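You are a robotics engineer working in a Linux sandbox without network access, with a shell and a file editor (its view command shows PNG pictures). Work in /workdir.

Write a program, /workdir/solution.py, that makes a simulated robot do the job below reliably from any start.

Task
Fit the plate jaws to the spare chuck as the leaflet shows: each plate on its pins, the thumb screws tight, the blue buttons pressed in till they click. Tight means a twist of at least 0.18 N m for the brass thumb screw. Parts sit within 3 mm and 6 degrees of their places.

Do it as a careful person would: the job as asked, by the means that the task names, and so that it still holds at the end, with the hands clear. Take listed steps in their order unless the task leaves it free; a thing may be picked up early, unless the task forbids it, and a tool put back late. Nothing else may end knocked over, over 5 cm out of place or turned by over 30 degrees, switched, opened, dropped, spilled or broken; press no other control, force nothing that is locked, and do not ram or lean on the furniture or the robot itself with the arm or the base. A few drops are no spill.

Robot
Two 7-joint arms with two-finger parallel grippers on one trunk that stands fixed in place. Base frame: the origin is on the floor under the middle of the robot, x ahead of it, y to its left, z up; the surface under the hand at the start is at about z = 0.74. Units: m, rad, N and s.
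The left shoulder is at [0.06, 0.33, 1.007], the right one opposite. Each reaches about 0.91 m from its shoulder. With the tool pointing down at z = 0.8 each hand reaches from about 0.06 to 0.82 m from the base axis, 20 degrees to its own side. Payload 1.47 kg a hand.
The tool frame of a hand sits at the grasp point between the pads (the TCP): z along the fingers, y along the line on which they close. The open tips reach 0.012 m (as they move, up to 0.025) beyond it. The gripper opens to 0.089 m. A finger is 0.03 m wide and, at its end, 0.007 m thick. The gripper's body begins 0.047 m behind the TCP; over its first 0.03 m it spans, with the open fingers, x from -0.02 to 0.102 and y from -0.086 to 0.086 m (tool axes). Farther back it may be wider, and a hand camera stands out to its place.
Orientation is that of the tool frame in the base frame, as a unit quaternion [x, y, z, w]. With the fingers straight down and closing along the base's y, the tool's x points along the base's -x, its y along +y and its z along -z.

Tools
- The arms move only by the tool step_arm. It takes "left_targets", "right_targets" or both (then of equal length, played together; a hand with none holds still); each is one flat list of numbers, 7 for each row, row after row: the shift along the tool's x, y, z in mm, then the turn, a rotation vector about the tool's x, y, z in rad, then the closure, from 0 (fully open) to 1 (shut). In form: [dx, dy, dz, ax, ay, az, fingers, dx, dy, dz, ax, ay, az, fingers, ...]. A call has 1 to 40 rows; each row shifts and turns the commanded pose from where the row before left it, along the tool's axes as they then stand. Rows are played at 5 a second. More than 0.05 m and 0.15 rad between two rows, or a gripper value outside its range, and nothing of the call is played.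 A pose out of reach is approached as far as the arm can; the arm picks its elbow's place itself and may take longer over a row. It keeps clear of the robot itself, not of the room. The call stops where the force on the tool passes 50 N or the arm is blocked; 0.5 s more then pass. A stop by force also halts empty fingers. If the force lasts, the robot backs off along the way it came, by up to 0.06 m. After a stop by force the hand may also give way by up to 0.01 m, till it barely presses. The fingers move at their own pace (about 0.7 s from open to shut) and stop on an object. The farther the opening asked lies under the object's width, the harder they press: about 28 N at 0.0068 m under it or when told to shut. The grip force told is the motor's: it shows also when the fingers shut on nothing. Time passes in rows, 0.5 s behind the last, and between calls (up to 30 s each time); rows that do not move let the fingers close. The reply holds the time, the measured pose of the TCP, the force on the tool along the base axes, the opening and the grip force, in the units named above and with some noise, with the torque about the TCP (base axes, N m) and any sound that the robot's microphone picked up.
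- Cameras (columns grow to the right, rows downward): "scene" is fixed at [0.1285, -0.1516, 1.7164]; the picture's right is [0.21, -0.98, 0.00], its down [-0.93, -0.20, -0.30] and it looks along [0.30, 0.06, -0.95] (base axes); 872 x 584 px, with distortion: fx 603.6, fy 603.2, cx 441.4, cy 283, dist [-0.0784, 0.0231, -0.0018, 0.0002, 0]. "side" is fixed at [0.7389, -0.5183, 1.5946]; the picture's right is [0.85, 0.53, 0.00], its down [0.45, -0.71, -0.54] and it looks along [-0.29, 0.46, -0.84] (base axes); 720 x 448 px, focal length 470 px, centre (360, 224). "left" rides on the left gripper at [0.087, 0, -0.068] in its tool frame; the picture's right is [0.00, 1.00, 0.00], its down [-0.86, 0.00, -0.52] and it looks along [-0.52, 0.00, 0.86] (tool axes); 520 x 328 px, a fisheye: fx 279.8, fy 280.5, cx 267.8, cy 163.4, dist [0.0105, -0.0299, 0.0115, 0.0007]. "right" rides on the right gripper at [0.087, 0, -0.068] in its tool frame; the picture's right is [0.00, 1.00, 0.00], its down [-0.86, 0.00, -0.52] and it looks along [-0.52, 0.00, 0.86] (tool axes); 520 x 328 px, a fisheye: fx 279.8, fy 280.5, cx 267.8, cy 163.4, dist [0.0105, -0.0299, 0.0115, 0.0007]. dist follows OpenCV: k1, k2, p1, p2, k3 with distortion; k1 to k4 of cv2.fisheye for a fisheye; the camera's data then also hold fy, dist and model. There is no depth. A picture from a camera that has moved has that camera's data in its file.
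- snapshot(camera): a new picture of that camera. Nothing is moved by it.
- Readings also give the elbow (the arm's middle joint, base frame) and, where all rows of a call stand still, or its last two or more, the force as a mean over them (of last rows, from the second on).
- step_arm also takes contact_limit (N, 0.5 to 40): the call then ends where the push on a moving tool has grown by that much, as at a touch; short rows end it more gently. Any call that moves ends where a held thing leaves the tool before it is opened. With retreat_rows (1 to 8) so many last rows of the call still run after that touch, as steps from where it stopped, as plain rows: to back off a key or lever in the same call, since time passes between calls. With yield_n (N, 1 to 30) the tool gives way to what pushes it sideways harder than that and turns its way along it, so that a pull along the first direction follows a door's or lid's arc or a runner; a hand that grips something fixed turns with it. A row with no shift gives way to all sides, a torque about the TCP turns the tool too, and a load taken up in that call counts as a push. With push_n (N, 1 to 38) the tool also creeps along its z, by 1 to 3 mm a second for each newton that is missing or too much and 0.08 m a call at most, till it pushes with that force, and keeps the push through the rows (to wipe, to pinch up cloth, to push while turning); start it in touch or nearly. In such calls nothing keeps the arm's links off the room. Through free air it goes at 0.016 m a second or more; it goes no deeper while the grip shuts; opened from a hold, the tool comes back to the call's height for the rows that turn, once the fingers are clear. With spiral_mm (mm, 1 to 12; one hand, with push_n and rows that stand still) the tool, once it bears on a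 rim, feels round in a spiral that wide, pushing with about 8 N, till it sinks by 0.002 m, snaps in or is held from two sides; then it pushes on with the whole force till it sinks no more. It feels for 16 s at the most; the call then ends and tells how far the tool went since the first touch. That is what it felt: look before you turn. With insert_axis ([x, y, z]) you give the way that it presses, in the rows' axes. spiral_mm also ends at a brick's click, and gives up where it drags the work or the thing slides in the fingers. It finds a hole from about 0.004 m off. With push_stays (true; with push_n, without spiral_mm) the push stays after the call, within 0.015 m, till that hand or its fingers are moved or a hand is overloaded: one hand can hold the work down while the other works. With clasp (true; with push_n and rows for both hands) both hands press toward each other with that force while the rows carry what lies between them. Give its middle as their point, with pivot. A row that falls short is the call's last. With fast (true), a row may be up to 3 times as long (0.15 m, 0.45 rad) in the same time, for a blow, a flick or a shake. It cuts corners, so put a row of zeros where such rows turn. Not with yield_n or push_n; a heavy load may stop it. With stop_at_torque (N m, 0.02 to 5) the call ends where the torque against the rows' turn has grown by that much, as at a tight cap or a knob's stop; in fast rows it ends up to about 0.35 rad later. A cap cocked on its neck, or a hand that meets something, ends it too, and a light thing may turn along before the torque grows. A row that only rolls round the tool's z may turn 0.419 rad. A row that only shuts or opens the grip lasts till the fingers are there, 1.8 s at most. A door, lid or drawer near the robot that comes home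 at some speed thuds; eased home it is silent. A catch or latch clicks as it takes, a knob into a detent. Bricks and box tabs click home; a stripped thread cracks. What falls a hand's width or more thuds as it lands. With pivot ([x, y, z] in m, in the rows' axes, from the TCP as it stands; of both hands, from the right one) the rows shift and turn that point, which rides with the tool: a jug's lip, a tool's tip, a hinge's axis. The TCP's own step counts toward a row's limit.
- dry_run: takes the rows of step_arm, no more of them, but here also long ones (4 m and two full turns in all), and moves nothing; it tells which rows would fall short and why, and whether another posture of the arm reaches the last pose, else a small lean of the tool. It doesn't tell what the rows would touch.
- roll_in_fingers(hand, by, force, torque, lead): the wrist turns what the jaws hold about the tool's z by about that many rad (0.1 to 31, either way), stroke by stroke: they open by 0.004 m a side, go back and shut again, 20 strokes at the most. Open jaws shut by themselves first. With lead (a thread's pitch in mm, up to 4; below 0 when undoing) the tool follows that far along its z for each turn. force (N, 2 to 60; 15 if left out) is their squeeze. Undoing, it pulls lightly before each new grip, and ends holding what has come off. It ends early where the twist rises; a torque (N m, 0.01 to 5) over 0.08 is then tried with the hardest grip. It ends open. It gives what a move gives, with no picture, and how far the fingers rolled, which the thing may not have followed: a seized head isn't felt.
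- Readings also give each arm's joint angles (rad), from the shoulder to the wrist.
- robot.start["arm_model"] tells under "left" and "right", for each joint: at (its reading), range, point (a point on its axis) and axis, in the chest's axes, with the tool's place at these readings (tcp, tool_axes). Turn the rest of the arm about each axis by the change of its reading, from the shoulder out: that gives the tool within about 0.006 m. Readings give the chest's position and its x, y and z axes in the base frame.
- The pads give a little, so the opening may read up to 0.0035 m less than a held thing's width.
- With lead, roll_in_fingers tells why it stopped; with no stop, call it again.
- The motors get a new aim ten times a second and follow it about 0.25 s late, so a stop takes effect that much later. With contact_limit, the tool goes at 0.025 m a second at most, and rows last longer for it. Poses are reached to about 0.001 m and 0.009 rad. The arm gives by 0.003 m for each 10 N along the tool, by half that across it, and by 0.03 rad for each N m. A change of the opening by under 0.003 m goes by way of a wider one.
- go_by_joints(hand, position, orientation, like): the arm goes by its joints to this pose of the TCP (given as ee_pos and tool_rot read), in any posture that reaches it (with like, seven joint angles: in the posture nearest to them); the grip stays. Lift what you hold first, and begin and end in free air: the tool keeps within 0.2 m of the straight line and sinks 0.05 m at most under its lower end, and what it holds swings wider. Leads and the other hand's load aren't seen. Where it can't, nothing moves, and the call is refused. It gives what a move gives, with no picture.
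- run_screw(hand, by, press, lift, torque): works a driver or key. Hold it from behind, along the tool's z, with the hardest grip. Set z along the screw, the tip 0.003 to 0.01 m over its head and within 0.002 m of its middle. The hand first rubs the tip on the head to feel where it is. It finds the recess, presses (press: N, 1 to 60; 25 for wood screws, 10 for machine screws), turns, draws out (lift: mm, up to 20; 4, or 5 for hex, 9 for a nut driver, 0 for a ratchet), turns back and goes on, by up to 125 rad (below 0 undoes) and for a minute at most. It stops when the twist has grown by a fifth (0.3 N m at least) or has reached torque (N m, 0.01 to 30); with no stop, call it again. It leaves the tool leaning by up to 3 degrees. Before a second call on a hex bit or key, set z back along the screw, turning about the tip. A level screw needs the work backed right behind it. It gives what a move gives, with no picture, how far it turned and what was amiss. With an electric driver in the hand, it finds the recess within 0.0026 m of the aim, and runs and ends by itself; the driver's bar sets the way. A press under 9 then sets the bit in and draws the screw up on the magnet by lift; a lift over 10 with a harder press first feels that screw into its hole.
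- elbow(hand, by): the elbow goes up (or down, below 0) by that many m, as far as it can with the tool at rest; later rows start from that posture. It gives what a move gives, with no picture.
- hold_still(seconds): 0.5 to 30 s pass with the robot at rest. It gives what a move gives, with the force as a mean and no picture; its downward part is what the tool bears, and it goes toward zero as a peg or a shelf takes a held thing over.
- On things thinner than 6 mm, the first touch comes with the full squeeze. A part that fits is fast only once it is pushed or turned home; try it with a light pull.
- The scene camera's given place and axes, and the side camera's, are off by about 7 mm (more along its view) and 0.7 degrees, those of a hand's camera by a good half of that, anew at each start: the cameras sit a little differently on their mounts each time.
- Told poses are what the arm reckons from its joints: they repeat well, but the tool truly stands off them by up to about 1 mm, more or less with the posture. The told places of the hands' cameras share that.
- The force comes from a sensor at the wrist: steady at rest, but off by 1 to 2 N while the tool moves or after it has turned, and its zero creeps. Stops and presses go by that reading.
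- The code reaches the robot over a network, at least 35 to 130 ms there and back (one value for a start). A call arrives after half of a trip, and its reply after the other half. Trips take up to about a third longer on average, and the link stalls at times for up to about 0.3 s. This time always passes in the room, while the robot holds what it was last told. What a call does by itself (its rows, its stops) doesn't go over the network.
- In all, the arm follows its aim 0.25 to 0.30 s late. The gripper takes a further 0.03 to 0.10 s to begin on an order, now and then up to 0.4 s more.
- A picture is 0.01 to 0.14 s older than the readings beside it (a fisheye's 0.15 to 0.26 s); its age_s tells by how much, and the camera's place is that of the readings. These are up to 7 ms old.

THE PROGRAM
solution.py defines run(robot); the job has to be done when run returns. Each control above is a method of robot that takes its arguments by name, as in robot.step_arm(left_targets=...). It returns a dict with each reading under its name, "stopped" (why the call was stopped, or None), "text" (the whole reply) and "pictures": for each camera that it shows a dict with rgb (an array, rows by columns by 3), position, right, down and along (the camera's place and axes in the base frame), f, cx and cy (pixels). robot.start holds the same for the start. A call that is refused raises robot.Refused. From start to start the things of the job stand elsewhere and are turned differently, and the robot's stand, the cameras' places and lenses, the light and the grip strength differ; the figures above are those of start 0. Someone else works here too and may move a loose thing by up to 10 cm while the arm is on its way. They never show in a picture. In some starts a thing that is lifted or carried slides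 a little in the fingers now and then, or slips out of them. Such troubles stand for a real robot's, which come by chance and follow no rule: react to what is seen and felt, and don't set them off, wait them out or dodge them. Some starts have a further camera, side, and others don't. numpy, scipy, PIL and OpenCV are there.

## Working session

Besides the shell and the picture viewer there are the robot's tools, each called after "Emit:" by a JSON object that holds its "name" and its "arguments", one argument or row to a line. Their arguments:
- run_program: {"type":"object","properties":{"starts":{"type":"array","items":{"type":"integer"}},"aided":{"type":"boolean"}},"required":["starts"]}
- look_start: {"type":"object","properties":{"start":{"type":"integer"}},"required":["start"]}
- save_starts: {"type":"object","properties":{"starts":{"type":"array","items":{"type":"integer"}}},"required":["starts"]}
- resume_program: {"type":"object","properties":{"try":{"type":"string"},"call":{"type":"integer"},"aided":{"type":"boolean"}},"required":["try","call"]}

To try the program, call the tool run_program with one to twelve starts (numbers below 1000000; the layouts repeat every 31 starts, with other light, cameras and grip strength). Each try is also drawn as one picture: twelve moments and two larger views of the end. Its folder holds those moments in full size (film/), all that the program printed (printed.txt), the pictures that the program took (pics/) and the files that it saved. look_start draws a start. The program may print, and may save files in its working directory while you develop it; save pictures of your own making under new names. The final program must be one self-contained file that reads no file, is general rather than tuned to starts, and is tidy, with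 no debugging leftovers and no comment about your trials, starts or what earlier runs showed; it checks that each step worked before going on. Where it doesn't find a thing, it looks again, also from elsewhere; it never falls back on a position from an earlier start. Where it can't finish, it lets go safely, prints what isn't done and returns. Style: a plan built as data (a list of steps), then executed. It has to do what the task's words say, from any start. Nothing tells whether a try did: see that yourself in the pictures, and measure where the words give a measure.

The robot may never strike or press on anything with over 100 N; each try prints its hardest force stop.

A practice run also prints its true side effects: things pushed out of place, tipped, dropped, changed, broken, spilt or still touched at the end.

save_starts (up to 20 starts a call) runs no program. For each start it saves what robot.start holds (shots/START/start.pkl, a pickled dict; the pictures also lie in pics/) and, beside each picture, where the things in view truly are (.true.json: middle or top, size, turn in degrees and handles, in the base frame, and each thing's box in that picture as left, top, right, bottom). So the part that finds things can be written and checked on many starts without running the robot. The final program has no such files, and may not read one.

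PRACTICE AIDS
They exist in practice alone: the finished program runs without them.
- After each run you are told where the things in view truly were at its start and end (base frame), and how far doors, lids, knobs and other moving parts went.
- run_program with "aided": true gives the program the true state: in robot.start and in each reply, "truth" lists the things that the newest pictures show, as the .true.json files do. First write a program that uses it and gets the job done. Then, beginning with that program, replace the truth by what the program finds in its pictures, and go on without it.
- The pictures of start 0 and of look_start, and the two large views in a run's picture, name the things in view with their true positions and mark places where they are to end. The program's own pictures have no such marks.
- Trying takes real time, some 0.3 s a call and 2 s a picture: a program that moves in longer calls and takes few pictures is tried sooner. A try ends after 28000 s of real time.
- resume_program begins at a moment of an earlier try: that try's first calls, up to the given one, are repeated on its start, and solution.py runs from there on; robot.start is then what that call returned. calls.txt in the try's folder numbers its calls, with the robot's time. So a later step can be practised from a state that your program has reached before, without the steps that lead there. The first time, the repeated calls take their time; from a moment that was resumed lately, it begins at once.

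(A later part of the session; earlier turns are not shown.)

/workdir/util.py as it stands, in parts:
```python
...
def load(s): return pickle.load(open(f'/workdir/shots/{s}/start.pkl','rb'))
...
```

Emit:
{"name": "run_program", "arguments": {
  "starts": [5,0,11,1,38,14],
  "aided": true
}}

```text
start 5: the program ran to its end; ended at 340 s after 196 calls; force stops 0; side effects: none; picture: runs/029_start5/film.png
truly, at the start (base frame, m): aluminium jaw plate middle [0.423, 0.123, 0.765], turned -90.0 degrees; aluminium jaw plate middle [0.571, 0.123, 0.765], turned -90.0 degrees; aluminium jaw plate middle [0.423, 0.03, 0.765], turned -90.0 degrees; aluminium jaw plate middle [0.571, 0.03, 0.765], turned -90.0 degrees; brass thumb screw middle [0.526, -0.212, 0.769], turned -77.0 degrees; brass thumb screw middle [0.576, -0.39, 0.769], turned 94.0 degrees; brass thumb screw middle [0.614, -0.189, 0.769], turned -93.0 degrees; brass thumb screw middle [0.507, -0.387, 0.769], turned -82.0 degrees; blue rubber button middle [0.329, -0.124, 0.753], turned 170.0 degrees; blue rubber button middle [0.333, -0.179, 0.753], turned -113.0 degrees; blue rubber button middle [0.37, -0.116, 0.765], turned 75.0 degrees; blue rubber button middle [0.61, -0.055, 0.765], turned -47.0 degrees; blue rubber button middle [0.327, -0.051, 0.753], turned 36.0 degrees; blue rubber button middle [0.578, -0.139, 0.765], turned 150.0 degrees; blue rubber button middle [0.623, -0.109, 0.765], turned -16.0 degrees; blue rubber button middle [0.38, -0.197, 0.765], turned 68.0 degrees
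truly, at the end (base frame, m): aluminium jaw plate middle [0.485, -0.182, 0.817], turned -90.0 degrees; aluminium jaw plate middle [0.602, -0.116, 0.767], turned -176.0 degrees; aluminium jaw plate middle [0.486, -0.047, 0.817], turned 90.0 degrees; aluminium jaw plate middle [0.418, -0.115, 0.817], turned 180.0 degrees; brass thumb screw middle [0.545, -0.265, 0.774], turned -20.0 degrees; brass thumb screw middle [0.576, -0.39, 0.769], turned 94.0 degrees; brass thumb screw middle [0.486, -0.061, 0.828], turned -68.0 degrees; brass thumb screw middle [0.507, -0.387, 0.769], turned -82.0 degrees; blue rubber button middle [0.329, -0.124, 0.753], turned 170.0 degrees; blue rubber button middle [0.333, -0.179, 0.753], turned -113.0 degrees; blue rubber button middle [0.37, -0.116, 0.765], turned 75.0 degrees; blue rubber button middle [0.623, -0.045, 0.761], turned -53.0 degrees; blue rubber button middle [0.327, -0.051, 0.753], turned 36.0 degrees; blue rubber button middle [0.385, -0.355, 0.77], turned 150.0 degrees; blue rubber button middle [0.63, -0.109, 0.762], turned -19.0 degrees; blue rubber button middle [0.38, -0.197, 0.765], turned 68.0 degrees
ne
[155]     chuck [ 0.3  -0.16] yaw -0.07
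[155]     plate None
[157]       elbow [ 0.03 -0.48  1.26] -> [ 0.05 -0.38  1.3 ] tool moved [ 0.1  0.5 -0.2] 1.3s
[159]     chuck [ 0.45 -0.15] yaw -0.07
[159]     plate None
[161]     chuck [ 0.64 -0.16] yaw 0.05
[161]     plate None
[164]     chuck [ 0.67 -0.36] yaw -0.07
[164]     plate None
[164]   inspect False
set a thumb screw into the right plate: something on the chuck is out of place
[167]     chuck [ 0.55 -0.43] yaw -0.10
[167]   inspect True
[173]   stock: 3 views, 1 plates, 3 screws, 8 buttons, 0.8s
        new bu[142.3  71.9  22.5] lean 95 h -143
        gone bu[125.4  60.2  28.6] lean 0 h -180
set a plate on the pins of the far jaw: no plate can be gripped
[176]     chuck [ 0.32 -0.22] yaw -0.06
[176]   inspect True
set a plate on the pins of the far jaw: no plate can be gripped
[179]     chuck [ 0.29 -0.23] yaw -0.03
[179]   inspect True
set a plate on the pins of the far jaw: no plate can be gripped
[182]     chuck [ 0.27 -0.28] yaw -0.03
[182]     plate off [-0.47  0.24  0.25] [ 0.5  -1.69  0.24]
[182]   inspect True
set a plate on the pins of the far jaw: no plate can be gripped
[185]     chuck [ 0.52 -0.24] yaw -0.07
[185]   inspect True
set a plate on the pins of the far jaw: no plate can be gripped
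[188]     chuck [ 0.5  -0.19] yaw -0.01
[188]   inspect True
set a plate on the pins of the far jaw: no plate can be gripped
[191]     chuck [ 0.34 -0.19] yaw -0.08
[191]   inspect True
set a plate on the pins of the far jaw: no plate can be gripped
[194]     chuck [ 0.26 -0.23] yaw -0.06
[194]   inspect True
Not done:
  set a plate on the pins of the far jaw
  set a thumb screw into the right plate
  set a thumb screw into the far plate
  set a thumb screw into the near plate
  run down the thumb screw of the left plate
  run down the thumb screw of the right plate
  run down the thumb screw of the far plate
  run down the thumb screw of the near plate
  tighten the thumb screw of the left plate
  tighten the thumb screw of the right plate
  tighten the thumb screw of the far plate
  tighten the thumb screw of the near plate
  press button 1 into the far plate
  press button 2 into the far plate
  press button 1 into the right plate
  press button 2 into the right plate
  press button 1 into the left plate
  press button 2 into the left plate
  press button 1 into the near plate
  press button 2 into the near plate
  look the work over
  take the hands clear
sim t 339.9 cpu 26
calls 197 real 571

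start 0: the program ran to its end; ended at 540 s after 296 calls; force stops 0; side effects: jaw button on the floor; picture: runs/029_start0/film.png
truly, at the start (base frame, m): aluminium jaw plate middle [0.423, 0.123, 0.765], turned -90.0 degrees; aluminium jaw plate middle [0.571, 0.123, 0.765], turned -90.0 degrees; aluminium jaw plate middle [0.423, 0.03, 0.765], turned -90.0 degrees; aluminium jaw plate middle [0.571, 0.03, 0.765], turned -90.0 degrees; brass thumb screw middle [0.633, -0.307, 0.769], turned 20.0 degrees; brass thumb screw middle [0.533, -0.419, 0.757], turned -9.0 degrees; brass thumb screw middle [0.629, -0.217, 0.761], turned 10.0 degrees; brass thumb screw middle [0.391, -0.1, 0.769], turned 16.0 degrees; blue rubber button middle [0.396, -0.418, 0.753], turned -109.0 degrees; blue rubber button middle [0.326, -0.124, 0.749], turned -88.0 degrees; blue rubber button middle [0.474, -0.394, 0.765], turned 41.0 degrees; blue rubber button middle [0.327, -0.351, 0.749], turned 83.0 degrees; blue rubber button middle [0.581, -0.223, 0.765], turned 161.0 degrees; blue rubber button middle [0.619, -0.166, 0.765], turned 134.0 degrees; blue rubber button middle [0.323, -0.248, 0.753], turned -6.0 degrees; blue rubber button middle [0.327, -0.202, 0.749], turned 87.0 degrees
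truly, at the end (base frame, m): aluminium jaw plate middle [0.423, 0.123, 0.765], turned -90.0 degrees; aluminium jaw plate middle [0.571, 0.123, 0.765], turned -90.0 degrees; aluminium jaw plate middle [0.423, 0.03, 0.765], turned -90.0 degrees; aluminium jaw plate middle [0.571, 0.03, 0.765], turned -90.0 degrees; brass thumb screw middle [0.633, -0.307, 0.769], turned 20.0 degrees; brass thumb screw middle [0.577, -0.327, 0.783], turned -177.0 degrees; brass thumb screw middle [0.629, -0.217, 0.761], turned 10.0 degrees; brass thumb screw middle [0.391, -0.1, 0.769], turned 16.0 degrees; blue rubber button middle [0.385, -0.354, 0.77], turned -168.0 degrees; blue rubber button middle [0.515, -0.195, 0.013], turned 89.0 degrees; blue rubber button middle [0.474, -0.394, 0.765], turned 41.0 degrees; blue rubber button middle [0.327, -0.351, 0.749], turned 83.0 degrees; blue rubber button middle [0.581, -0.223, 0.765], turned 161.0 degrees; blue rubber button middle [0.619, -0.166, 0.765], turned 134.0 degrees; blue rubber button middle [0.323, -0.248, 0.753], turned -6.0 degrees; blue rubber button middle [0.378, -0.277, 0.774], turned 85.0 degrees
lt -23 roll 0 -> bu[ -47.6 -135.1   36.8] lean 0 h -180 t 499.3
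[271]       elbow [0.34 0.3  1.11] -> [0.33 0.3  1.13] tool moved [ 0.8  0.3 -0.6] 1.0s
[273]       elbow [0.33 0.3  1.13] -> [0.33 0.3  1.13] tool moved [ 0.1  0.  -0.1] 0.9s
stand awkward screws and buttons in the racks: the left arm falls short of a pose
[277]       elbow [0.32 0.3  1.16] -> [0.3  0.3  1.18] tool moved [-0.2 -0.1  0.1] 1.0s
[278]     chuck NOT LOCATED
[278]   inspect True
[280]       elbow [0.32 0.3  1.14] -> [0.32 0.3  1.14] tool moved [-0.  -0.   0.1] 0.9s
look again: the left arm falls short of a pose
[281]   carry bu[-110.7 -162.1   34.7] lean 83 h 1 | left w20 risk 14.1 bend -60 x -12 d 2.0 yaw -178 tilt -23 roll 0 -> bu[ -47.6 -135.1   36.8] lean 0 h -180 t 515.7
[283]       elbow [0.34 0.3  1.11] -> [0.33 0.3  1.13] tool moved [0.2 0.1 0.1] 1.0s
[285]       elbow [0.33 0.3  1.12] -> [0.33 0.3  1.12] tool moved [ 0.   0.1 -0.1] 0.9s
stand awkward screws and buttons in the racks: the left arm falls short of a pose
[289]       elbow [0.32 0.31 1.16] -> [0.29 0.3  1.19] tool moved [-0.2 -0.1  0.1] 1.0s
[290]     chuck NOT LOCATED
[290]   inspect True
[292]       elbow [0.33 0.3  1.13] -> [0.32 0.3  1.15] tool moved [-0.6 -0.1  0.3] 0.9s
look again: the left arm falls short of a pose
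[296]       elbow [0.14 0.61 1.08] -> [-0.04  0.39  1.28] tool moved [ 0.4 -0.1 -0.1] 2.0s
Not done:
  stand awkward screws and buttons in the racks
  set a plate on the pins of the left jaw
  set a plate on the pins of the right jaw
  set a plate on the pins of the far jaw
  set a plate on the pins of the near jaw
  set a thumb screw into the left plate
  set a thumb screw into the right plate
  set a thumb screw into the far plate
  set a thumb screw into the near plate
  run down the thumb screw of the left plate
  run down the thumb screw of the right plate
  run down the thumb screw of the far plate
  run down the thumb screw of the near plate
  tighten the thumb screw of the left plate
  tighten the thumb screw of the right plate
  tighten the thumb screw of the far plate
  tighten the thumb screw of the near plate
  press button 1 into the far plate
  press button 2 into the far plate
  press button 1 into the right plate
  press button 2 into the right plate
  press button 1 into the left plate
  press button 2 into the left plate
  press button 1 into the near plate
  press button 2 into the near plate
  look the work over
  take the hands clear
sim t 539.8 cpu 57
calls 297 real 780

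start 11: the program ran to its end; ended at 389 s after 224 calls; force stops 0; side effects: none; picture: runs/029_start11/film.png
truly, at the start (base frame, m): aluminium jaw plate middle [0.323, 0.223, 0.765], turned -90.0 degrees; aluminium jaw plate middle [0.471, 0.223, 0.765], turned -90.0 degrees; aluminium jaw plate middle [0.323, 0.13, 0.765], turned -90.0 degrees; aluminium jaw plate middle [0.471, 0.13, 0.765], turned -90.0 degrees; brass thumb screw middle [0.248, -0.172, 0.769], turned -145.0 degrees; brass thumb screw middle [0.239, -0.253, 0.757], turned -101.0 degrees; brass thumb screw middle [0.447, -0.263, 0.774], turned 123.0 degrees; brass thumb screw middle [0.293, -0.294, 0.769], turned 59.0 degrees; blue rubber button middle [0.25, 0.069, 0.765], turned 48.0 degrees; blue rubber button middle [0.536, -0.146, 0.765], turned -83.0 degrees; blue rubber button middle [0.385, -0.292, 0.765], turned 145.0 degrees; blue rubber button middle [0.236, 0.005, 0.753], turned 127.0 degrees; blue rubber button middle [0.262, -0.104, 0.765], turned 143.0 degrees; blue rubber button middle [0.519, -0.023, 0.765], turned 173.0 degrees; blue rubber button middle [0.495, -0.27, 0.765], turned 106.0 degrees; blue rubber button middle [0.337, 0.077, 0.765], turned -76.0 degrees
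truly, at the end (base frame, m): aluminium jaw plate middle [0.381, -0.087, 0.817], turned -92.0 degrees; aluminium jaw plate middle [0.504, -0.013, 0.766], turned -178.0 degrees; aluminium jaw plate middle [0.387, 0.048, 0.817], turned 88.0 degrees; aluminium jaw plate middle [0.317, -0.017, 0.817], turned 178.0 degrees; brass thumb screw middle [0.386, 0.034, 0.828], turned -147.0 degrees; brass thumb screw middle [0.239, -0.253, 0.757], turned -101.0 degrees; brass thumb screw middle [0.382, -0.074, 0.828], turned 148.0 degrees; brass thumb screw middle [0.293, -0.294, 0.769], turned 59.0 degrees; blue rubber button middle [0.25, 0.069, 0.765], turned 48.0 degrees; blue rubber button middle [0.337, -0.202, 0.77], turned -52.0 degrees; blue rubber button middle [0.385, -0.292, 0.765], turned 145.0 degrees; blue rubber button middle [0.236, 0.005, 0.753], turned 127.0 degrees; blue rubber button middle [0.262, -0.104, 0.765], turned 143.0 degrees; blue rubber button middle [0.531, -0.021, 0.762], turned 144.0 degrees; blue rubber button middle [0.495, -0.27, 0.765], turned 106.0 degrees; blue rubber button middle [0.445, -0.165, 0.779], turned -151.0 degrees
185]     chuck [-0.59 -4.64] yaw -2.38
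[185]     plate None
[187]       elbow [0.03 0.15 1.24] -> [0.09 0.2  1.27] tool moved [0.1 0.3 0.7] 1.4s
[188]     chuck [-0.49 -4.32] yaw -2.24
[188]     plate None
[191]     chuck [-0.42 -5.13] yaw -2.49
[191]     plate None
[191]   inspect False
set a thumb screw into the far plate: something on the chuck is out of place
[194]     chuck [-0.4  -4.63] yaw -2.26
[194]   inspect True
[200]   stock: 3 views, 1 plates, 2 screws, 8 buttons, 0.5s
set a plate on the pins of the far jaw: no plate can be gripped
[203]     chuck [-0.54 -4.71] yaw -2.33
[203]   inspect True
set a plate on the pins of the far jaw: no plate can be gripped
[206]     chuck [-0.47 -4.7 ] yaw -2.33
[206]   inspect True
set a plate on the pins of the far jaw: no plate can be gripped
[209]     chuck [-0.27 -4.65] yaw -2.30
[209]     plate off [-0.53 -0.01  0.23] [-0.39 -1.87 -0.15]
[209]   inspect True
set a plate on the pins of the far jaw: no plate can be gripped
[212]     chuck [-0.5  -4.82] yaw -2.30
[212]     plate off [-0.4   0.03 -0.01] [-0.32 -1.88 -0.19]
[212]   inspect True
set a plate on the pins of the far jaw: no plate can be gripped
[215]     chuck [-0.62 -4.91] yaw -2.37
[215]   inspect True
set a plate on the pins of the far jaw: no plate can be gripped
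[218]     chuck [-0.19 -4.57] yaw -2.38
[218]   inspect True
set a plate on the pins of the far jaw: no plate can be gripped
[221]     chuck [-0.58 -4.91] yaw -2.43
[221]     plate off [-0.38  0.03 -0.04] [-0.46 -2.03 -0.27]
[221]   inspect True
[224]       elbow [-0.07  0.57  1.11] -> [-0.13  0.38  1.23] tool moved [-0.1 -0.2 -0.1] 1.6s
Not done:
  set a plate on the pins of the far jaw
  set a thumb screw into the far plate
  set a thumb screw into the near plate
  run down the thumb screw of the left plate
  run down the thumb screw of the right plate
  run down the thumb screw of the far plate
  run down the thumb screw of the near plate
  tighten the thumb screw of the left plate
  tighten the thumb screw of the right plate
  tighten the thumb screw of the far plate
  tighten the thumb screw of the near plate
  press button 1 into the far plate
  press button 2 into the far plate
  press button 1 into the right plate
  press button 2 into the right plate
  press button 1 into the left plate
  press button 2 into the left plate
  press button 1 into the near plate
  press button 2 into the near plate
  look the work over
  take the hands clear
sim t 389.5 cpu 26
calls 225 real 719

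start 1: the program ran to its end; ended at 489 s after 271 calls; force stops 0; side effects: none; picture: runs/029_start1/film.png
truly, at the start (base frame, m): aluminium jaw plate middle [0.373, 0.273, 0.765], turned -90.0 degrees; aluminium jaw plate middle [0.521, 0.273, 0.765], turned -90.0 degrees; aluminium jaw plate middle [0.373, 0.18, 0.765], turned -90.0 degrees; aluminium jaw plate middle [0.521, 0.18, 0.765], turned -90.0 degrees; brass thumb screw middle [0.276, 0.067, 0.757], turned 0.0 degrees; brass thumb screw middle [0.281, -0.063, 0.757], turned -148.0 degrees; brass thumb screw middle [0.334, 0.045, 0.769], turned 67.0 degrees; brass thumb screw middle [0.499, -0.236, 0.769], turned -134.0 degrees; blue rubber button middle [0.574, 0.122, 0.765], turned 15.0 degrees; blue rubber button middle [0.341, -0.021, 0.765], turned 149.0 degrees; blue rubber button middle [0.33, -0.256, 0.753], turned -71.0 degrees; blue rubber button middle [0.513, -0.074, 0.765], turned 120.0 degrees; blue rubber button middle [0.284, -0.155, 0.753], turned -164.0 degrees; blue rubber button middle [0.555, -0.02, 0.765], turned 100.0 degrees; blue rubber button middle [0.445, -0.26, 0.749], turned 179.0 degrees; blue rubber button middle [0.576, -0.221, 0.765], turned -130.0 degrees
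truly, at the end (base frame, m): aluminium jaw plate middle [0.434, -0.032, 0.817], turned -90.0 degrees; aluminium jaw plate middle [0.55, 0.035, 0.757], turned 171.0 degrees; aluminium jaw plate middle [0.435, 0.103, 0.817], turned 89.0 degrees; aluminium jaw plate middle [0.501, 0.035, 0.817], turned -1.0 degrees; brass thumb screw middle [0.435, 0.089, 0.828], turned -15.0 degrees; brass thumb screw middle [0.281, -0.063, 0.757], turned -148.0 degrees; brass thumb screw middle [0.434, -0.019, 0.828], turned 78.0 degrees; brass thumb screw middle [0.499, -0.236, 0.769], turned -134.0 degrees; blue rubber button middle [0.574, 0.122, 0.765], turned 15.0 degrees; blue rubber button middle [0.387, -0.1, 0.77], turned 133.0 degrees; blue rubber button middle [0.33, -0.256, 0.753], turned -71.0 degrees; blue rubber button middle [0.513, -0.074, 0.765], turned 120.0 degrees; blue rubber button middle [0.284, -0.155, 0.753], turned -164.0 degrees; blue rubber button middle [0.572, -0.023, 0.761], turned 82.0 degrees; blue rubber button middle [0.386, -0.204, 0.77], turned 71.0 degrees; blue rubber button middle [0.553, -0.185, 0.779], turned -85.0 degrees
e
[230]   stock: 3 views, 2 plates, 2 screws, 8 buttons, 0.7s
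        new bu[140.7 -59.2  22. ] lean 83 h 170
        gone bu[120.4 -54.9  28.7] lean 0 h -180
[232]     plate off [ 0.7   0.26 -0.01] [-0.   -0.    0.01]
[233]     feel 5N left 0.8 F [-0.   0.5 -0.1] gap 72.8
[234]     grasp gap 54.8 force 27.6 elbow [0.11 0.29 1.3 ]
[235]     feel 10N left 0.3 F [ 0.1  0.1 -1.5] gap 54.8
[238]     plate off [0.01 0.42 0.49] [ 0.08 -0.35  0.12]
[240]     plate off [-0.01  0.05  0.03] [ 0.01 -0.04 -0.  ]
[242]       row 5 (left hand): the force on the tool changed by as much as was asked 
[242]     feel 12N left 6.1 F [-0.5 -0.4  0.5] gap 54.8
[248]     plate off [-0.07  0.32  0.59] [ 0.58  0.04 -0.04]
Done: set a plate on the pins of the far jaw
set a plate on the pins of the near jaw: no plate can be gripped
[251]     chuck [-0.65 -0.16] yaw -0.45
[251]   inspect True
set a plate on the pins of the near jaw: no plate can be gripped
[254]     chuck [-0.78 -0.07] yaw -0.48
[254]   inspect True
set a plate on the pins of the near jaw: no plate can be gripped
[257]     chuck [-0.75 -0.07] yaw -0.48
[257]   inspect True
set a plate on the pins of the near jaw: no plate can be gripped
[260]     chuck [-0.74 -0.08] yaw -0.47
[260]   inspect True
set a plate on the pins of the near jaw: no plate can be gripped
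[263]     chuck [-0.7  -0.33] yaw -0.50
[263]   inspect True
set a plate on the pins of the near jaw: no plate can be gripped
[266]     chuck [-0.63  0.04] yaw -0.50
[266]   inspect True
set a plate on the pins of the near jaw: no plate can be gripped
[269]     chuck [-0.69  0.17] yaw -0.46
[269]   inspect True
Not done:
  set a plate on the pins of the near jaw
  set a thumb screw into the far plate
  set a thumb screw into the near plate
  run down the thumb screw of the left plate
  run down the thumb screw of the right plate
  run down the thumb screw of the far plate
  run down the thumb screw of the near plate
  tighten the thumb screw of the left plate
  tighten the thumb screw of the right plate
  tighten the thumb screw of the far plate
  tighten the thumb screw of the near plate
  press button 1 into the far plate
  press button 2 into the far plate
  press button 1 into the right plate
  press button 2 into the right plate
  press button 1 into the left plate
  press button 2 into the left plate
  press button 1 into the near plate
  press button 2 into the near plate
  look the work over
  take the hands clear
sim t 489.4 cpu 29
calls 272 real 851

start 38: the program ran to its end; ended at 1892 s after 867 calls; force stops 0; side effects: none; picture: runs/029_start38/film.png
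truly, at the start (base frame, m): aluminium jaw plate middle [0.423, 0.273, 0.765], turned -90.0 degrees; aluminium jaw plate middle [0.571, 0.273, 0.765], turned -90.0 degrees; aluminium jaw plate middle [0.423, 0.18, 0.765], turned -90.0 degrees; aluminium jaw plate middle [0.571, 0.18, 0.765], turned -90.0 degrees; brass thumb screw middle [0.628, -0.044, 0.761], turned 155.0 degrees; brass thumb screw middle [0.393, -0.251, 0.757], turned -161.0 degrees; brass thumb screw middle [0.602, 0.019, 0.769], turned -138.0 degrees; brass thumb screw middle [0.632, -0.125, 0.769], turned -179.0 degrees; blue rubber button middle [0.625, 0.089, 0.765], turned -25.0 degrees; blue rubber button middle [0.331, -0.065, 0.753], turned 117.0 degrees; blue rubber button middle [0.324, -0.161, 0.753], turned -89.0 degrees; blue rubber button middle [0.593, -0.024, 0.765], turned -71.0 degrees; blue rubber button middle [0.389, -0.029, 0.765], turned 75.0 degrees; blue rubber button middle [0.347, 0.114, 0.765], turned 108.0 degrees; blue rubber button middle [0.45, -0.265, 0.749], turned 3.0 degrees; blue rubber button middle [0.511, -0.238, 0.765], turned 90.0 degrees
truly, at the end (base frame, m): aluminium jaw plate middle [0.485, -0.067, 0.768], turned 90.0 degrees; aluminium jaw plate middle [0.614, 0.033, 0.757], turned 179.0 degrees; aluminium jaw plate middle [0.485, 0.102, 0.817], turned 90.0 degrees; aluminium jaw plate middle [0.404, 0.044, 0.779], turned -71.0 degrees; brass thumb screw middle [0.544, -0.114, 0.774], turned -145.0 degrees; brass thumb screw middle [0.393, -0.251, 0.757], turned -161.0 degrees; brass thumb screw middle [0.486, 0.089, 0.828], turned -95.0 degrees; brass thumb screw middle [0.632, -0.125, 0.769], turned -178.0 degrees; blue rubber button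 middle [0.606, 0.116, 0.761], turned 168.0 degrees; blue rubber button middle [0.331, -0.065, 0.753], turned 117.0 degrees; blue rubber button middle [0.324, -0.161, 0.753], turned -89.0 degrees; blue rubber button middle [0.628, -0.039, 0.761], turned -47.0 degrees; blue rubber button middle [0.383, -0.045, 0.761], turned 113.0 degrees; blue rubber button middle [0.347, 0.114, 0.765], turned 108.0 degrees; blue rubber button middle [0.437, -0.151, 0.77], turned -139.0 degrees; blue rubber button middle [0.511, -0.238, 0.765], turned 90.0 degrees
     elbow [ 0.19 -0.11  1.16] -> [ 0.23 -0.18  1.2 ] tool moved [0.4 0.5 0.2] 1.6s
[743]   stock: 15 views, 1 plates, 3 screws, 9 buttons, 4.8s
[756]   stock: 15 views, 1 plates, 3 screws, 9 buttons, 8.6s
[758]       elbow [-0.03  0.54  1.2 ] -> [-0.02  0.36  1.29] tool moved [ 0.2 -0.7  0.6] 1.6s
[760]       elbow [ 0.01 -0.55  1.2 ] -> [ 0.01 -0.39  1.29] tool moved [0.1 0.3 0.1] 1.5s
[771]   stock: 15 views, 1 plates, 3 screws, 9 buttons, 8.7s
[773]       elbow [ 0.09 -0.56  1.19] -> [ 0.03 -0.39  1.3 ] tool moved [-0.2  0.3 -0.4] 1.6s
[785]   stock: 15 views, 1 plates, 3 screws, 9 buttons, 6.1s
set a plate on the pins of the right jaw: no plate can be gripped
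[793]   stock: 3 views, 1 plates, 3 screws, 9 buttons, 0.4s
[799]       elbow [-0.12  0.15  1.16] -> [-0.09  0.33  1.26] tool moved [-0.3 -1.2  0.4] 1.7s
[802]   stock: 7 views, 1 plates, 3 screws, 9 buttons, 0.9s
[818]       elbow [ 0.19 -0.11  1.16] -> [ 0.23 -0.18  1.2 ] tool moved [-0.4  0.5  0.3] 1.6s
[823]   stock: 15 views, 1 plates, 3 screws, 9 buttons, 4.9s
[836]   stock: 15 views, 1 plates, 3 screws, 9 buttons, 9.3s
[838]       elbow [-0.01  0.57  1.17] -> [-0.02  0.36  1.29] tool moved [ 0.1 -0.4  0.1] 1.7s
[840]       elbow [ 0.02 -0.56  1.19] -> [ 0.01 -0.38  1.3 ] tool moved [ 0.1  0.3 -0.4] 1.7s
[851]   stock: 15 views, 1 plates, 3 screws, 9 buttons, 8.4s
[853]       elbow [ 0.05 -0.48  1.26] -> [ 0.03 -0.38  1.3 ] tool moved [-0.1  0.1 -0.3] 1.4s
[865]   stock: 15 views, 1 plates, 3 screws, 9 buttons, 6.7s
Not done:
  set a plate on the pins of the right jaw
  set a plate on the pins of the far jaw
  set a plate on the pins of the near jaw
  set a thumb screw into the right plate
  set a thumb screw into the far plate
  set a thumb screw into the near plate
  run down the thumb screw of the left plate
  run down the thumb screw of the right plate
  run down the thumb screw of the far plate
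  run down the thumb screw of the near plate
  tighten the thumb screw of the left plate
  tighten the thumb screw of the right plate
  tighten the thumb screw of the far plate
  tighten the thumb screw of the near plate
  press button 1 into the far plate
  press button 2 into the far plate
  press button 1 into the right plate
  press button 2 into the right plate
  press button 1 into the left plate
  press button 2 into the left plate
  press button 1 into the near plate
  press button 2 into the near plate
  look the work over
  take the hands clear
sim t 1892.4 cpu 303
calls 868 real 2854

start 14: the program ran to its end; ended at 440 s after 240 calls; force stops 0; side effects: none; picture: runs/029_start14/film.png
truly, at the start (base frame, m): aluminium jaw plate middle [0.523, 0.223, 0.765], turned -90.0 degrees; aluminium jaw plate middle [0.671, 0.223, 0.765], turned -90.0 degrees; aluminium jaw plate middle [0.523, 0.13, 0.765], turned -90.0 degrees; aluminium jaw plate middle [0.671, 0.13, 0.765], turned -90.0 degrees; brass thumb screw middle [0.732, -0.063, 0.769], turned 36.0 degrees; brass thumb screw middle [0.609, -0.302, 0.757], turned 39.0 degrees; brass thumb screw middle [0.432, -0.189, 0.757], turned -55.0 degrees; brass thumb screw middle [0.71, -0.116, 0.769], turned -70.0 degrees; blue rubber button middle [0.665, -0.107, 0.765], turned 178.0 degrees; blue rubber button middle [0.508, -0.29, 0.765], turned 62.0 degrees; blue rubber button middle [0.485, -0.254, 0.77], turned -90.0 degrees; blue rubber button middle [0.727, -0.001, 0.765], turned -10.0 degrees; blue rubber button middle [0.589, -0.202, 0.77], turned 38.0 degrees; blue rubber button middle [0.457, -0.061, 0.765], turned -61.0 degrees; blue rubber button middle [0.421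, -0.133, 0.749], turned 118.0 degrees; blue rubber button middle [0.488, -0.006, 0.765], turned 11.0 degrees
truly, at the end (base frame, m): aluminium jaw plate middle [0.582, -0.084, 0.817], turned -91.0 degrees; aluminium jaw plate middle [0.651, -0.018, 0.817], turned -1.0 degrees; aluminium jaw plate middle [0.586, 0.051, 0.817], turned 88.0 degrees; aluminium jaw plate middle [0.458, -0.004, 0.757], turned -5.0 degrees; brass thumb screw middle [0.585, 0.038, 0.828], turned 65.0 degrees; brass thumb screw middle [0.609, -0.302, 0.757], turned 39.0 degrees; brass thumb screw middle [0.638, -0.017, 0.828], turned -42.0 degrees; brass thumb screw middle [0.583, -0.07, 0.828], turned -131.0 degrees; blue rubber button middle [0.665, -0.107, 0.765], turned 178.0 degrees; blue rubber button middle [0.508, -0.29, 0.765], turned 62.0 degrees; blue rubber button middle [0.485, -0.254, 0.77], turned -90.0 degrees; blue rubber button middle [0.727, -0.001, 0.765], turned -10.0 degrees; blue rubber button middle [0.589, -0.202, 0.77], turned 38.0 degrees; blue rubber button middle [0.433, -0.121, 0.749], turned -64.0 degrees; blue rubber button middle [0.703, -0.235, 0.779], turned -138.0 degrees; blue rubber button middle [0.537, -0.149, 0.77], turned 11.0 degrees
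 confirm th ok share 0.87 shift [ 0.49 -0.01  0.03] ang 1.4
Done: set a thumb screw into the far plate
[195]     chuck [-1.21 -1.83] yaw -1.36
[195]     plate None
[197]     chuck [-0.93 -1.61] yaw -1.50
[197]     plate None
[200]     chuck [-1.04 -1.18] yaw -1.44
[200]     plate None
[203]     chuck [-1.17 -1.7 ] yaw -1.47
[203]     plate None
[205]     chuck [-0.69 -1.27] yaw -1.52
[205]     plate None
[208]     chuck [-1.14 -1.19] yaw -1.45
[208]     plate None
[208]   inspect False
set a thumb screw into the near plate: something on the chuck is out of place
[211]     chuck [-1.06 -1.53] yaw -1.51
[211]   inspect True
[217]   stock: 3 views, 1 plates, 1 screws, 8 buttons, 0.7s
        new bu[-156.2 -107.9    8.6] lean 82 h 30
        gone bu[-127.8  -46.2   28.6] lean 0 h -180
set a plate on the pins of the near jaw: no plate can be gripped
[220]     chuck [-1.26 -1.58] yaw -1.48
[220]   inspect True
set a plate on the pins of the near jaw: no plate can be gripped
[223]     chuck [-1.35 -1.75] yaw -1.47
[223]   inspect True
set a plate on the pins of the near jaw: no plate can be gripped
[226]     chuck [-1.35 -1.74] yaw -1.47
[226]   inspect True
set a plate on the pins of the near jaw: no plate can be gripped
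[229]     chuck [-1.35 -1.74] yaw -1.47
[229]   inspect True
set a plate on the pins of the near jaw: no plate can be gripped
[232]     chuck [-1.18 -1.6 ] yaw -1.47
[232]   inspect True
set a plate on the pins of the near jaw: no plate can be gripped
[235]     chuck [-1.2  -1.69] yaw -1.47
[235]   inspect True
set a plate on the pins of the near jaw: no plate can be gripped
[238]     chuck [-1.07 -1.61] yaw -1.49
[238]   inspect True
Not done:
  set a plate on the pins of the near jaw
  set a thumb screw into the near plate
  run down the thumb screw of the left plate
  run down the thumb screw of the right plate
  run down the thumb screw of the far plate
  run down the thumb screw of the near plate
  tighten the thumb screw of the left plate
  tighten the thumb screw of the right plate
  tighten the thumb screw of the far plate
  tighten the thumb screw of the near plate
  press button 1 into the far plate
  press button 2 into the far plate
  press button 1 into the right plate
  press button 2 into the right plate
  press button 1 into the left plate
  press button 2 into the left plate
  press button 1 into the near plate
  press button 2 into the near plate
  look the work over
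  take the hands clear
sim t 439.9 cpu 26
calls 241 real 789
```

```bash
cd /workdir; sed -n 1,175p runs/029_start5/printed.txt | cut -c1-200 | grep -v "new bu\|new th" | head -150
```

```text
Done: find the board
[32]   stock: 15 views, 4 plates, 4 screws, 8 buttons, 9.7s
Done: find the plates, screws and buttons
[32]   carry bu[ 93.4 -23.9  28.8] lean 0 h -180 | right w20 risk 8.7 bend 0 x -8 d 5.5 yaw 0 tilt 0 roll 0 -> bu[ -99.6 -239.1   36.8] lean 0 h -180 t 37.7
[34]       elbow [0.01 0.52 1.23] -> [-0.04  0.39  1.28] tool moved [ 0.2 -0.2 -0.5] 1.5s
[36]     confirm bu ok share 0.99 shift [-0.06 -0.38  0.05] ang 1.2
[37]     feel 5N left 0.9 F [ 0.1 -0.3  0.1] gap 28.7
[38]     grasp gap 20.1 force 20.5 elbow [ 0.2  -0.16  1.2 ]
[39]     feel 10N left 0.5 F [-0.   0.1 -0.5] gap 20.1
[41]     in hand share 0.86 shift [-1.06  0.22  0.01] ang 5.5 tip [ 0.57  0.22 -0.06]
[43]       row 4 (right hand): the force on the tool changed by as much as was asked 
[43]     feel 3N left 3.8 F [ 0.1  0.4 -0.4] gap 20.1
[44]       row 2 (right hand): it sank and bears again, or is held from two sides 
[47]     confirm bu ok share 0.96 shift [-0.51 -1.5  -0.04] ang 6.4
[47]   carry th[ 41.4 -97.1  39.9] lean 0 h -180 | right w26 risk 7.8 bend 0 x 8 d 5.5 yaw -44 tilt 0 roll 0 -> th[  60.4 -150.    51.7] lean 0 h -180 t 101.0
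[49]     confirm th ok share 0.83 shift [-0.42 -0.37 -0.03] ang 2.0
[50]     feel 5N left 1.2 F [ 0.   0.2 -0. ] gap 35.6
[51]     grasp gap 25.7 force 19.6 elbow [ 0.16 -0.19  1.25]
[52]     feel 10N left 1.8 F [-0.1  0.2 -0.9] gap 25.7
[54]     in hand share 0.83 shift [-0.33  0.29  0.05] ang 2.1 tip [0.7  0.29 0.03]
[56]     feel 3N left 0.3 F [ 0.4 -0.3 -1. ] gap 25.7
[59]     confirm th ok share 0.71 shift [-0.84 -0.21 -0.01] ang 2.8
Done: stand awkward screws and buttons in the racks
[62]     plate off [ 0.44 -0.44  0.01] [-0.   -0.   -0.09]
[63]     feel 5N left 0.6 F [-0.1  0.1  0.1] gap 72.9
[64]     grasp gap 54.8 force 19.3 elbow [0.17 0.24 1.27]
[65]     feel 10N left 0.3 F [-0.1 -0.2 -1.1] gap 54.8
[68]     plate off [ 0.07 -0.59  0.04] [ 0.2  -0.26  0.09]
[70]     plate off [-0.01 -0.19 -0.21] [-0.1  -0.08  0.  ]
[72]       row 5 (left hand): the force on the tool changed by as much as was asked 
[72]     feel 12N left 5.5 F [-0.4  0.5  0.2] gap 54.8
[78]     plate off [0.   0.11 0.46] [0.18 1.02 0.2 ]
Done: set a plate on the pins of the left jaw
[81]     plate off [ 0.49 -0.76  0.34] [-0.    0.   -0.29]
[82]     feel 5N left 0.6 F [ 0.  -0.1  0.2] gap 73.6
[83]     grasp gap 54.8 force 20.3 elbow [0.15 0.28 1.29]
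[84]     feel 10N left 0.6 F [ 0.  -0.  -1.6] gap 54.8
[86]     plate off [0.14 0.65 0.31] [ 0.12 -0.35 -0.02]
[88]     plate off [-0.    0.09  0.09] [-0.02 -0.09 -0.02]
[90]     feel 12N left 5.4 F [-2.82  3.09  6.7 ] gap 54.8
[96]     plate off [-0.02  0.31  0.39] [-0.15  0.12 -0.23]
Done: set a plate on the pins of the right jaw
[98]     plate off [ 0.2  -0.39 -0.02] [ 0.    0.   -0.17]
[99]     feel 5N left 0.9 F [ 0.  -0.2 -0.1] gap 73.6
[100]     grasp gap 54.8 force 19.5 elbow [0.24 0.26 1.23]
[101]     feel 10N left 0.9 F [-0.2  0.1 -1.3] gap 54.8
[104]     plate off [ 0.09 -0.52  0.58] [ 0.09 -0.09 -0.08]
[106]     plate off [-0.02 -0.06 -0.06] [ 0.07  0.24 -0.09]
[108]     feel 12N left 5.8 F [-3.02  2.89  7.2 ] gap 54.8
[114]     plate off [-0.06  0.93  1.46] [ 0.11 -0.34  0.18]
Done: set a plate on the pins of the far jaw
[116]     plate off [ 0.16 -0.76 -0.29] [0.   0.   0.06]
[117]     feel 5N left 1.0 F [-0.2 -0.   0.2] gap 73.6
[118]     grasp gap 54.8 force 19.1 elbow [0.25 0.23 1.21]
[119]     feel 10N left 0.6 F [ 0.2 -0.2 -1.6] gap 54.8
[122]     plate off [0.15 0.27 0.69] [-0.13 -0.31  0.18]
[124]     plate off [-0.   -0.07 -0.08] [-0.08 -0.06 -0.03]
[126]     feel 12N left 5.3 F [-2.62  2.89  8.5 ] gap 54.8
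[132]     plate off [-0.06  0.44  0.24] [-0.82 -0.12 -0.25]
Done: set a plate on the pins of the near jaw
[134]     chuck [ 0.06 -0.33] yaw 0.15
[134]   inspect True
[134]   carry th[129.4 -74.   40.1] lean 0 h -180 | right w26 risk 3.9 bend 0 x -4 d 5.5 yaw 0 tilt 0 roll 0 -> th[-0.1 53.7 99.3] lean 0 h -180 t 122.9
[137]     confirm th ok share 0.83 shift [-0.17 -0.41 -0.1 ] ang 1.3
[138]     feel 5N left 0.4 F [-0.1 -0.3 -0.4] gap 34.7
[139]     grasp gap 26.1 force 19.6 elbow [ 0.23 -0.19  1.21]
[140]     feel 10N left 0.7 F [-0.1  0.1 -0.7] gap 26.1
[142]     in hand share 0.87 shift [-1.3   0.27  0.87] ang 1.1 tip [-0.75  0.27  0.87]
[144]     feel 3N left 0.5 F [ 0.4  0.4 -0.5] gap 25.7
[147]     chuck [0.62 0.3 ] yaw -0.10
[147]     confirm th ok share 0.96 shift [ 0.18 -0.36  0.01] ang 3.2
Done: set a thumb screw into the left plate
[149]     chuck [0.39 0.11] yaw -0.04
[149]     plate None
[151]       elbow [ 0.14 -0.44  1.27] -> [ 0.11 -0.37  1.3 ] tool moved [-0.1  0.1 -0.2] 1.3s
[152]     chuck [0.62 0.22] yaw 0.05
[152]     plate None
[155]     chuck [ 0.3  -0.16] yaw -0.07
[155]     plate None
[157]       elbow [ 0.03 -0.48  1.26] -> [ 0.05 -0.38  1.3 ] tool moved [ 0.1  0.5 -0.2] 1.3s
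[159]     chuck [ 0.45 -0.15] yaw -0.07
[159]     plate None
[161]     chuck [ 0.64 -0.16] yaw 0.05
[161]     plate None
[164]     chuck [ 0.67 -0.36] yaw -0.07
[164]     plate None
[164]   inspect False
set a thumb screw into the right plate: something on the chuck is out of place
[167]     chuck [ 0.55 -0.43] yaw -0.10
[167]   inspect True
[173]   stock: 3 views, 1 plates, 3 screws, 8 buttons, 0.8s
        gone bu[125.4  60.2  28.6] lean 0 h -180
set a plate on the pins of the far jaw: no plate can be gripped
[176]     chuck [ 0.32 -0.22] yaw -0.06
[176]   inspect True
set a plate on the pins of the far jaw: no plate can be gripped
[179]     chuck [ 0.29 -0.23] yaw -0.03
[179]   inspect True
set a plate on the pins of the far jaw: no plate can be gripped
[182]     chuck [ 0.27 -0.28] yaw -0.03
[182]     plate off [-0.47  0.24  0.25] [ 0.5  -1.69  0.24]
[182]   inspect True
set a plate on the pins of the far jaw: no plate can be gripped
[185]     chuck [ 0.52 -0.24] yaw -0.07
[185]   inspect True
set a plate on the pins of the far jaw: no plate can be gripped
[188]     chuck [ 0.5  -0.19] yaw -0.01
[188]   inspect True
set a plate on the pins of the far jaw: no plate can be gripped
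[191]     chuck [ 0.34 -0.19] yaw -0.08
[191]   inspect True
set a plate on the pins of the far jaw: no plate can be gripped
[194]     chuck [ 0.26 -0.23] yaw -0.06
[194]   inspect True
Not done:
  set a plate on the pins of the far jaw
  set a thumb screw into the right plate
  set a thumb screw into the far plate
  set a thumb screw into the near plate
  run down the thumb screw of the left plate
  run down the thumb screw of the right plate
  run down the thumb screw of the far plate
  run down the thumb screw of the near plate
  tighten the thumb screw of the left plate
  tighten the thumb screw of the right plate
  tighten the thumb screw of the far plate
  tighten the thumb screw of the near plate
  press button 1 into the far plate
  press button 2 into the far plate
  press button 1 into the right plate
  press button 2 into the right plate
  press button 1 into the left plate
  press button 2 into the left plate
  press button 1 into the near plate
  press button 2 into the near plate
  look the work over
  take the hands clear
sim t 339.9 cpu 26
calls 197 real 571
```

View /workdir/runs/029_start5/film.png

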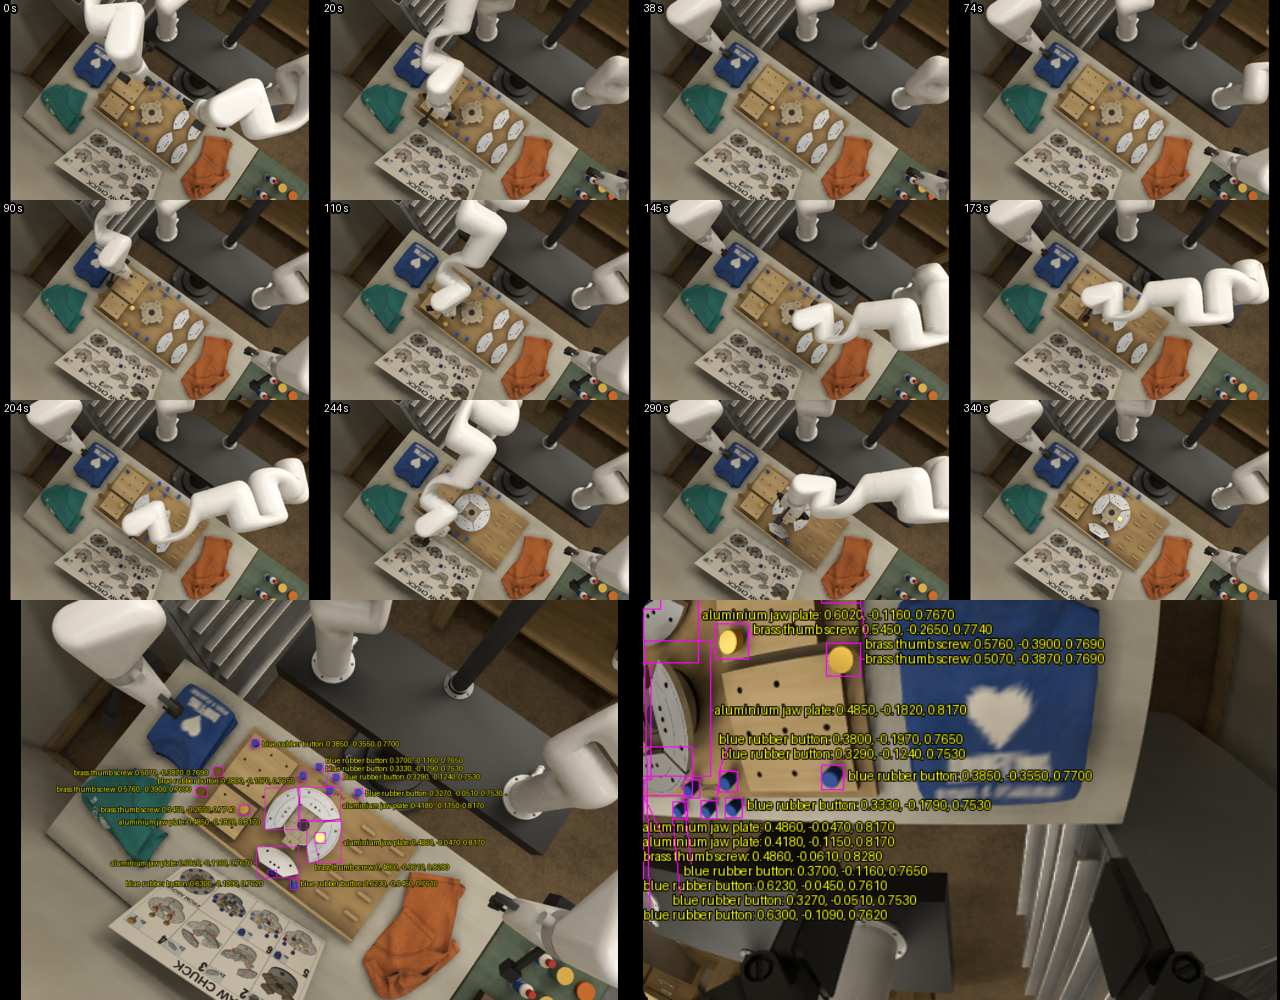

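```bash
cd /workdir; cat dev/rep.py | head -60; python - <<'E'
import pickle
log,ex=pickle.load(open('runs/029_start5/log.pkl','rb'))
r=log[134][2]
print(r.keys()); print(r['truth'][:3] if isinstance(r['truth'],list) else r['truth'])
E
```

```text
import sys,glob; sys.path[:0]=['dev','.']
from lib import *
from util import *
np.set_printoptions(precision=2, suppress=True, linewidth=200)
def getlog(run):
    return pickle.load(open(glob.glob('/workdir/runs/'+run+'*')[0]+'/log.pkl','rb'))
class Fake:
    def __init__(s,start): s.start=start
def views_of(log,arms,want=None):
    out={}
    for i,(n,k,r) in enumerate(log):
        if n=='snapshot':
            if k['camera'] in arms and (want is None or i in want): out[i]=(k['camera'],arms[k['camera']].view_of(r['pictures'][k['camera']]))
        elif 'left_ee_pos' in r:
            for a in arms.values(): a.reply=r
    return out
def arms_of(log,extra=None):
    f=Fake(log[0][2]); arms={s:Arm(f,s) for s in ('left','right')}
    if extra:
        for s,c in (('left','L'),('right','R')):
            if c+'b' in extra: arms[s].board=extra[c+'b']; arms[s].mount=extra[c+'m']
    return arms
def event_views(log,ex):
    """views as the program had them (after calibration), by call number"""
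    out={}
    for e in ex['ev']:
        if e[1]=='view':
            i,_,side,cam,tool,gap,wood,board=e
            v=View(log[i][2]['pictures'][side],cam.copy(),tool.copy()); v.gap,v.wood=gap,wood; v.side=side; v.board=board; out[i]=v
    return out
def bench_of(log,ex):
    f=Fitter(Fake(log[0][2]))
    for a in f.arms:
        c=a.side[0].upper()
        if c+'b' in ex: a.board,a.mount=ex[c+'b'],ex[c+'m']
    if 'ground' in ex: g=ex['ground']; f.ground=Terrain((g/1e3 if g.dtype==np.uint8 else g).astype(np.float32))
    return f
dict_keys(['stopped', 'text', 'taken', 'truth', 'pictures'])
[{'name': 'aluminium jaw plate', 'centre': [0.485, -0.182, 0.817], 'size': [0.055, 0.131, 0.01], 'yaw': -90.0, 'tilt': 0, 'foot_top_z': [0.812, 0.822]}, {'name': 'aluminium jaw plate', 'centre': [0.552, -0.115, 0.817], 'size': [0.055, 0.131, 0.01], 'yaw': 0.0, 'tilt': 0, 'foot_top_z': [0.812, 0.822]}, {'name': 'aluminium jaw plate', 'centre': [0.485, -0.048, 0.817], 'size': [0.055, 0.131, 0.01], 'yaw': 90.0, 'tilt': 0, 'foot_top_z': [0.812, 0.822]}]
```

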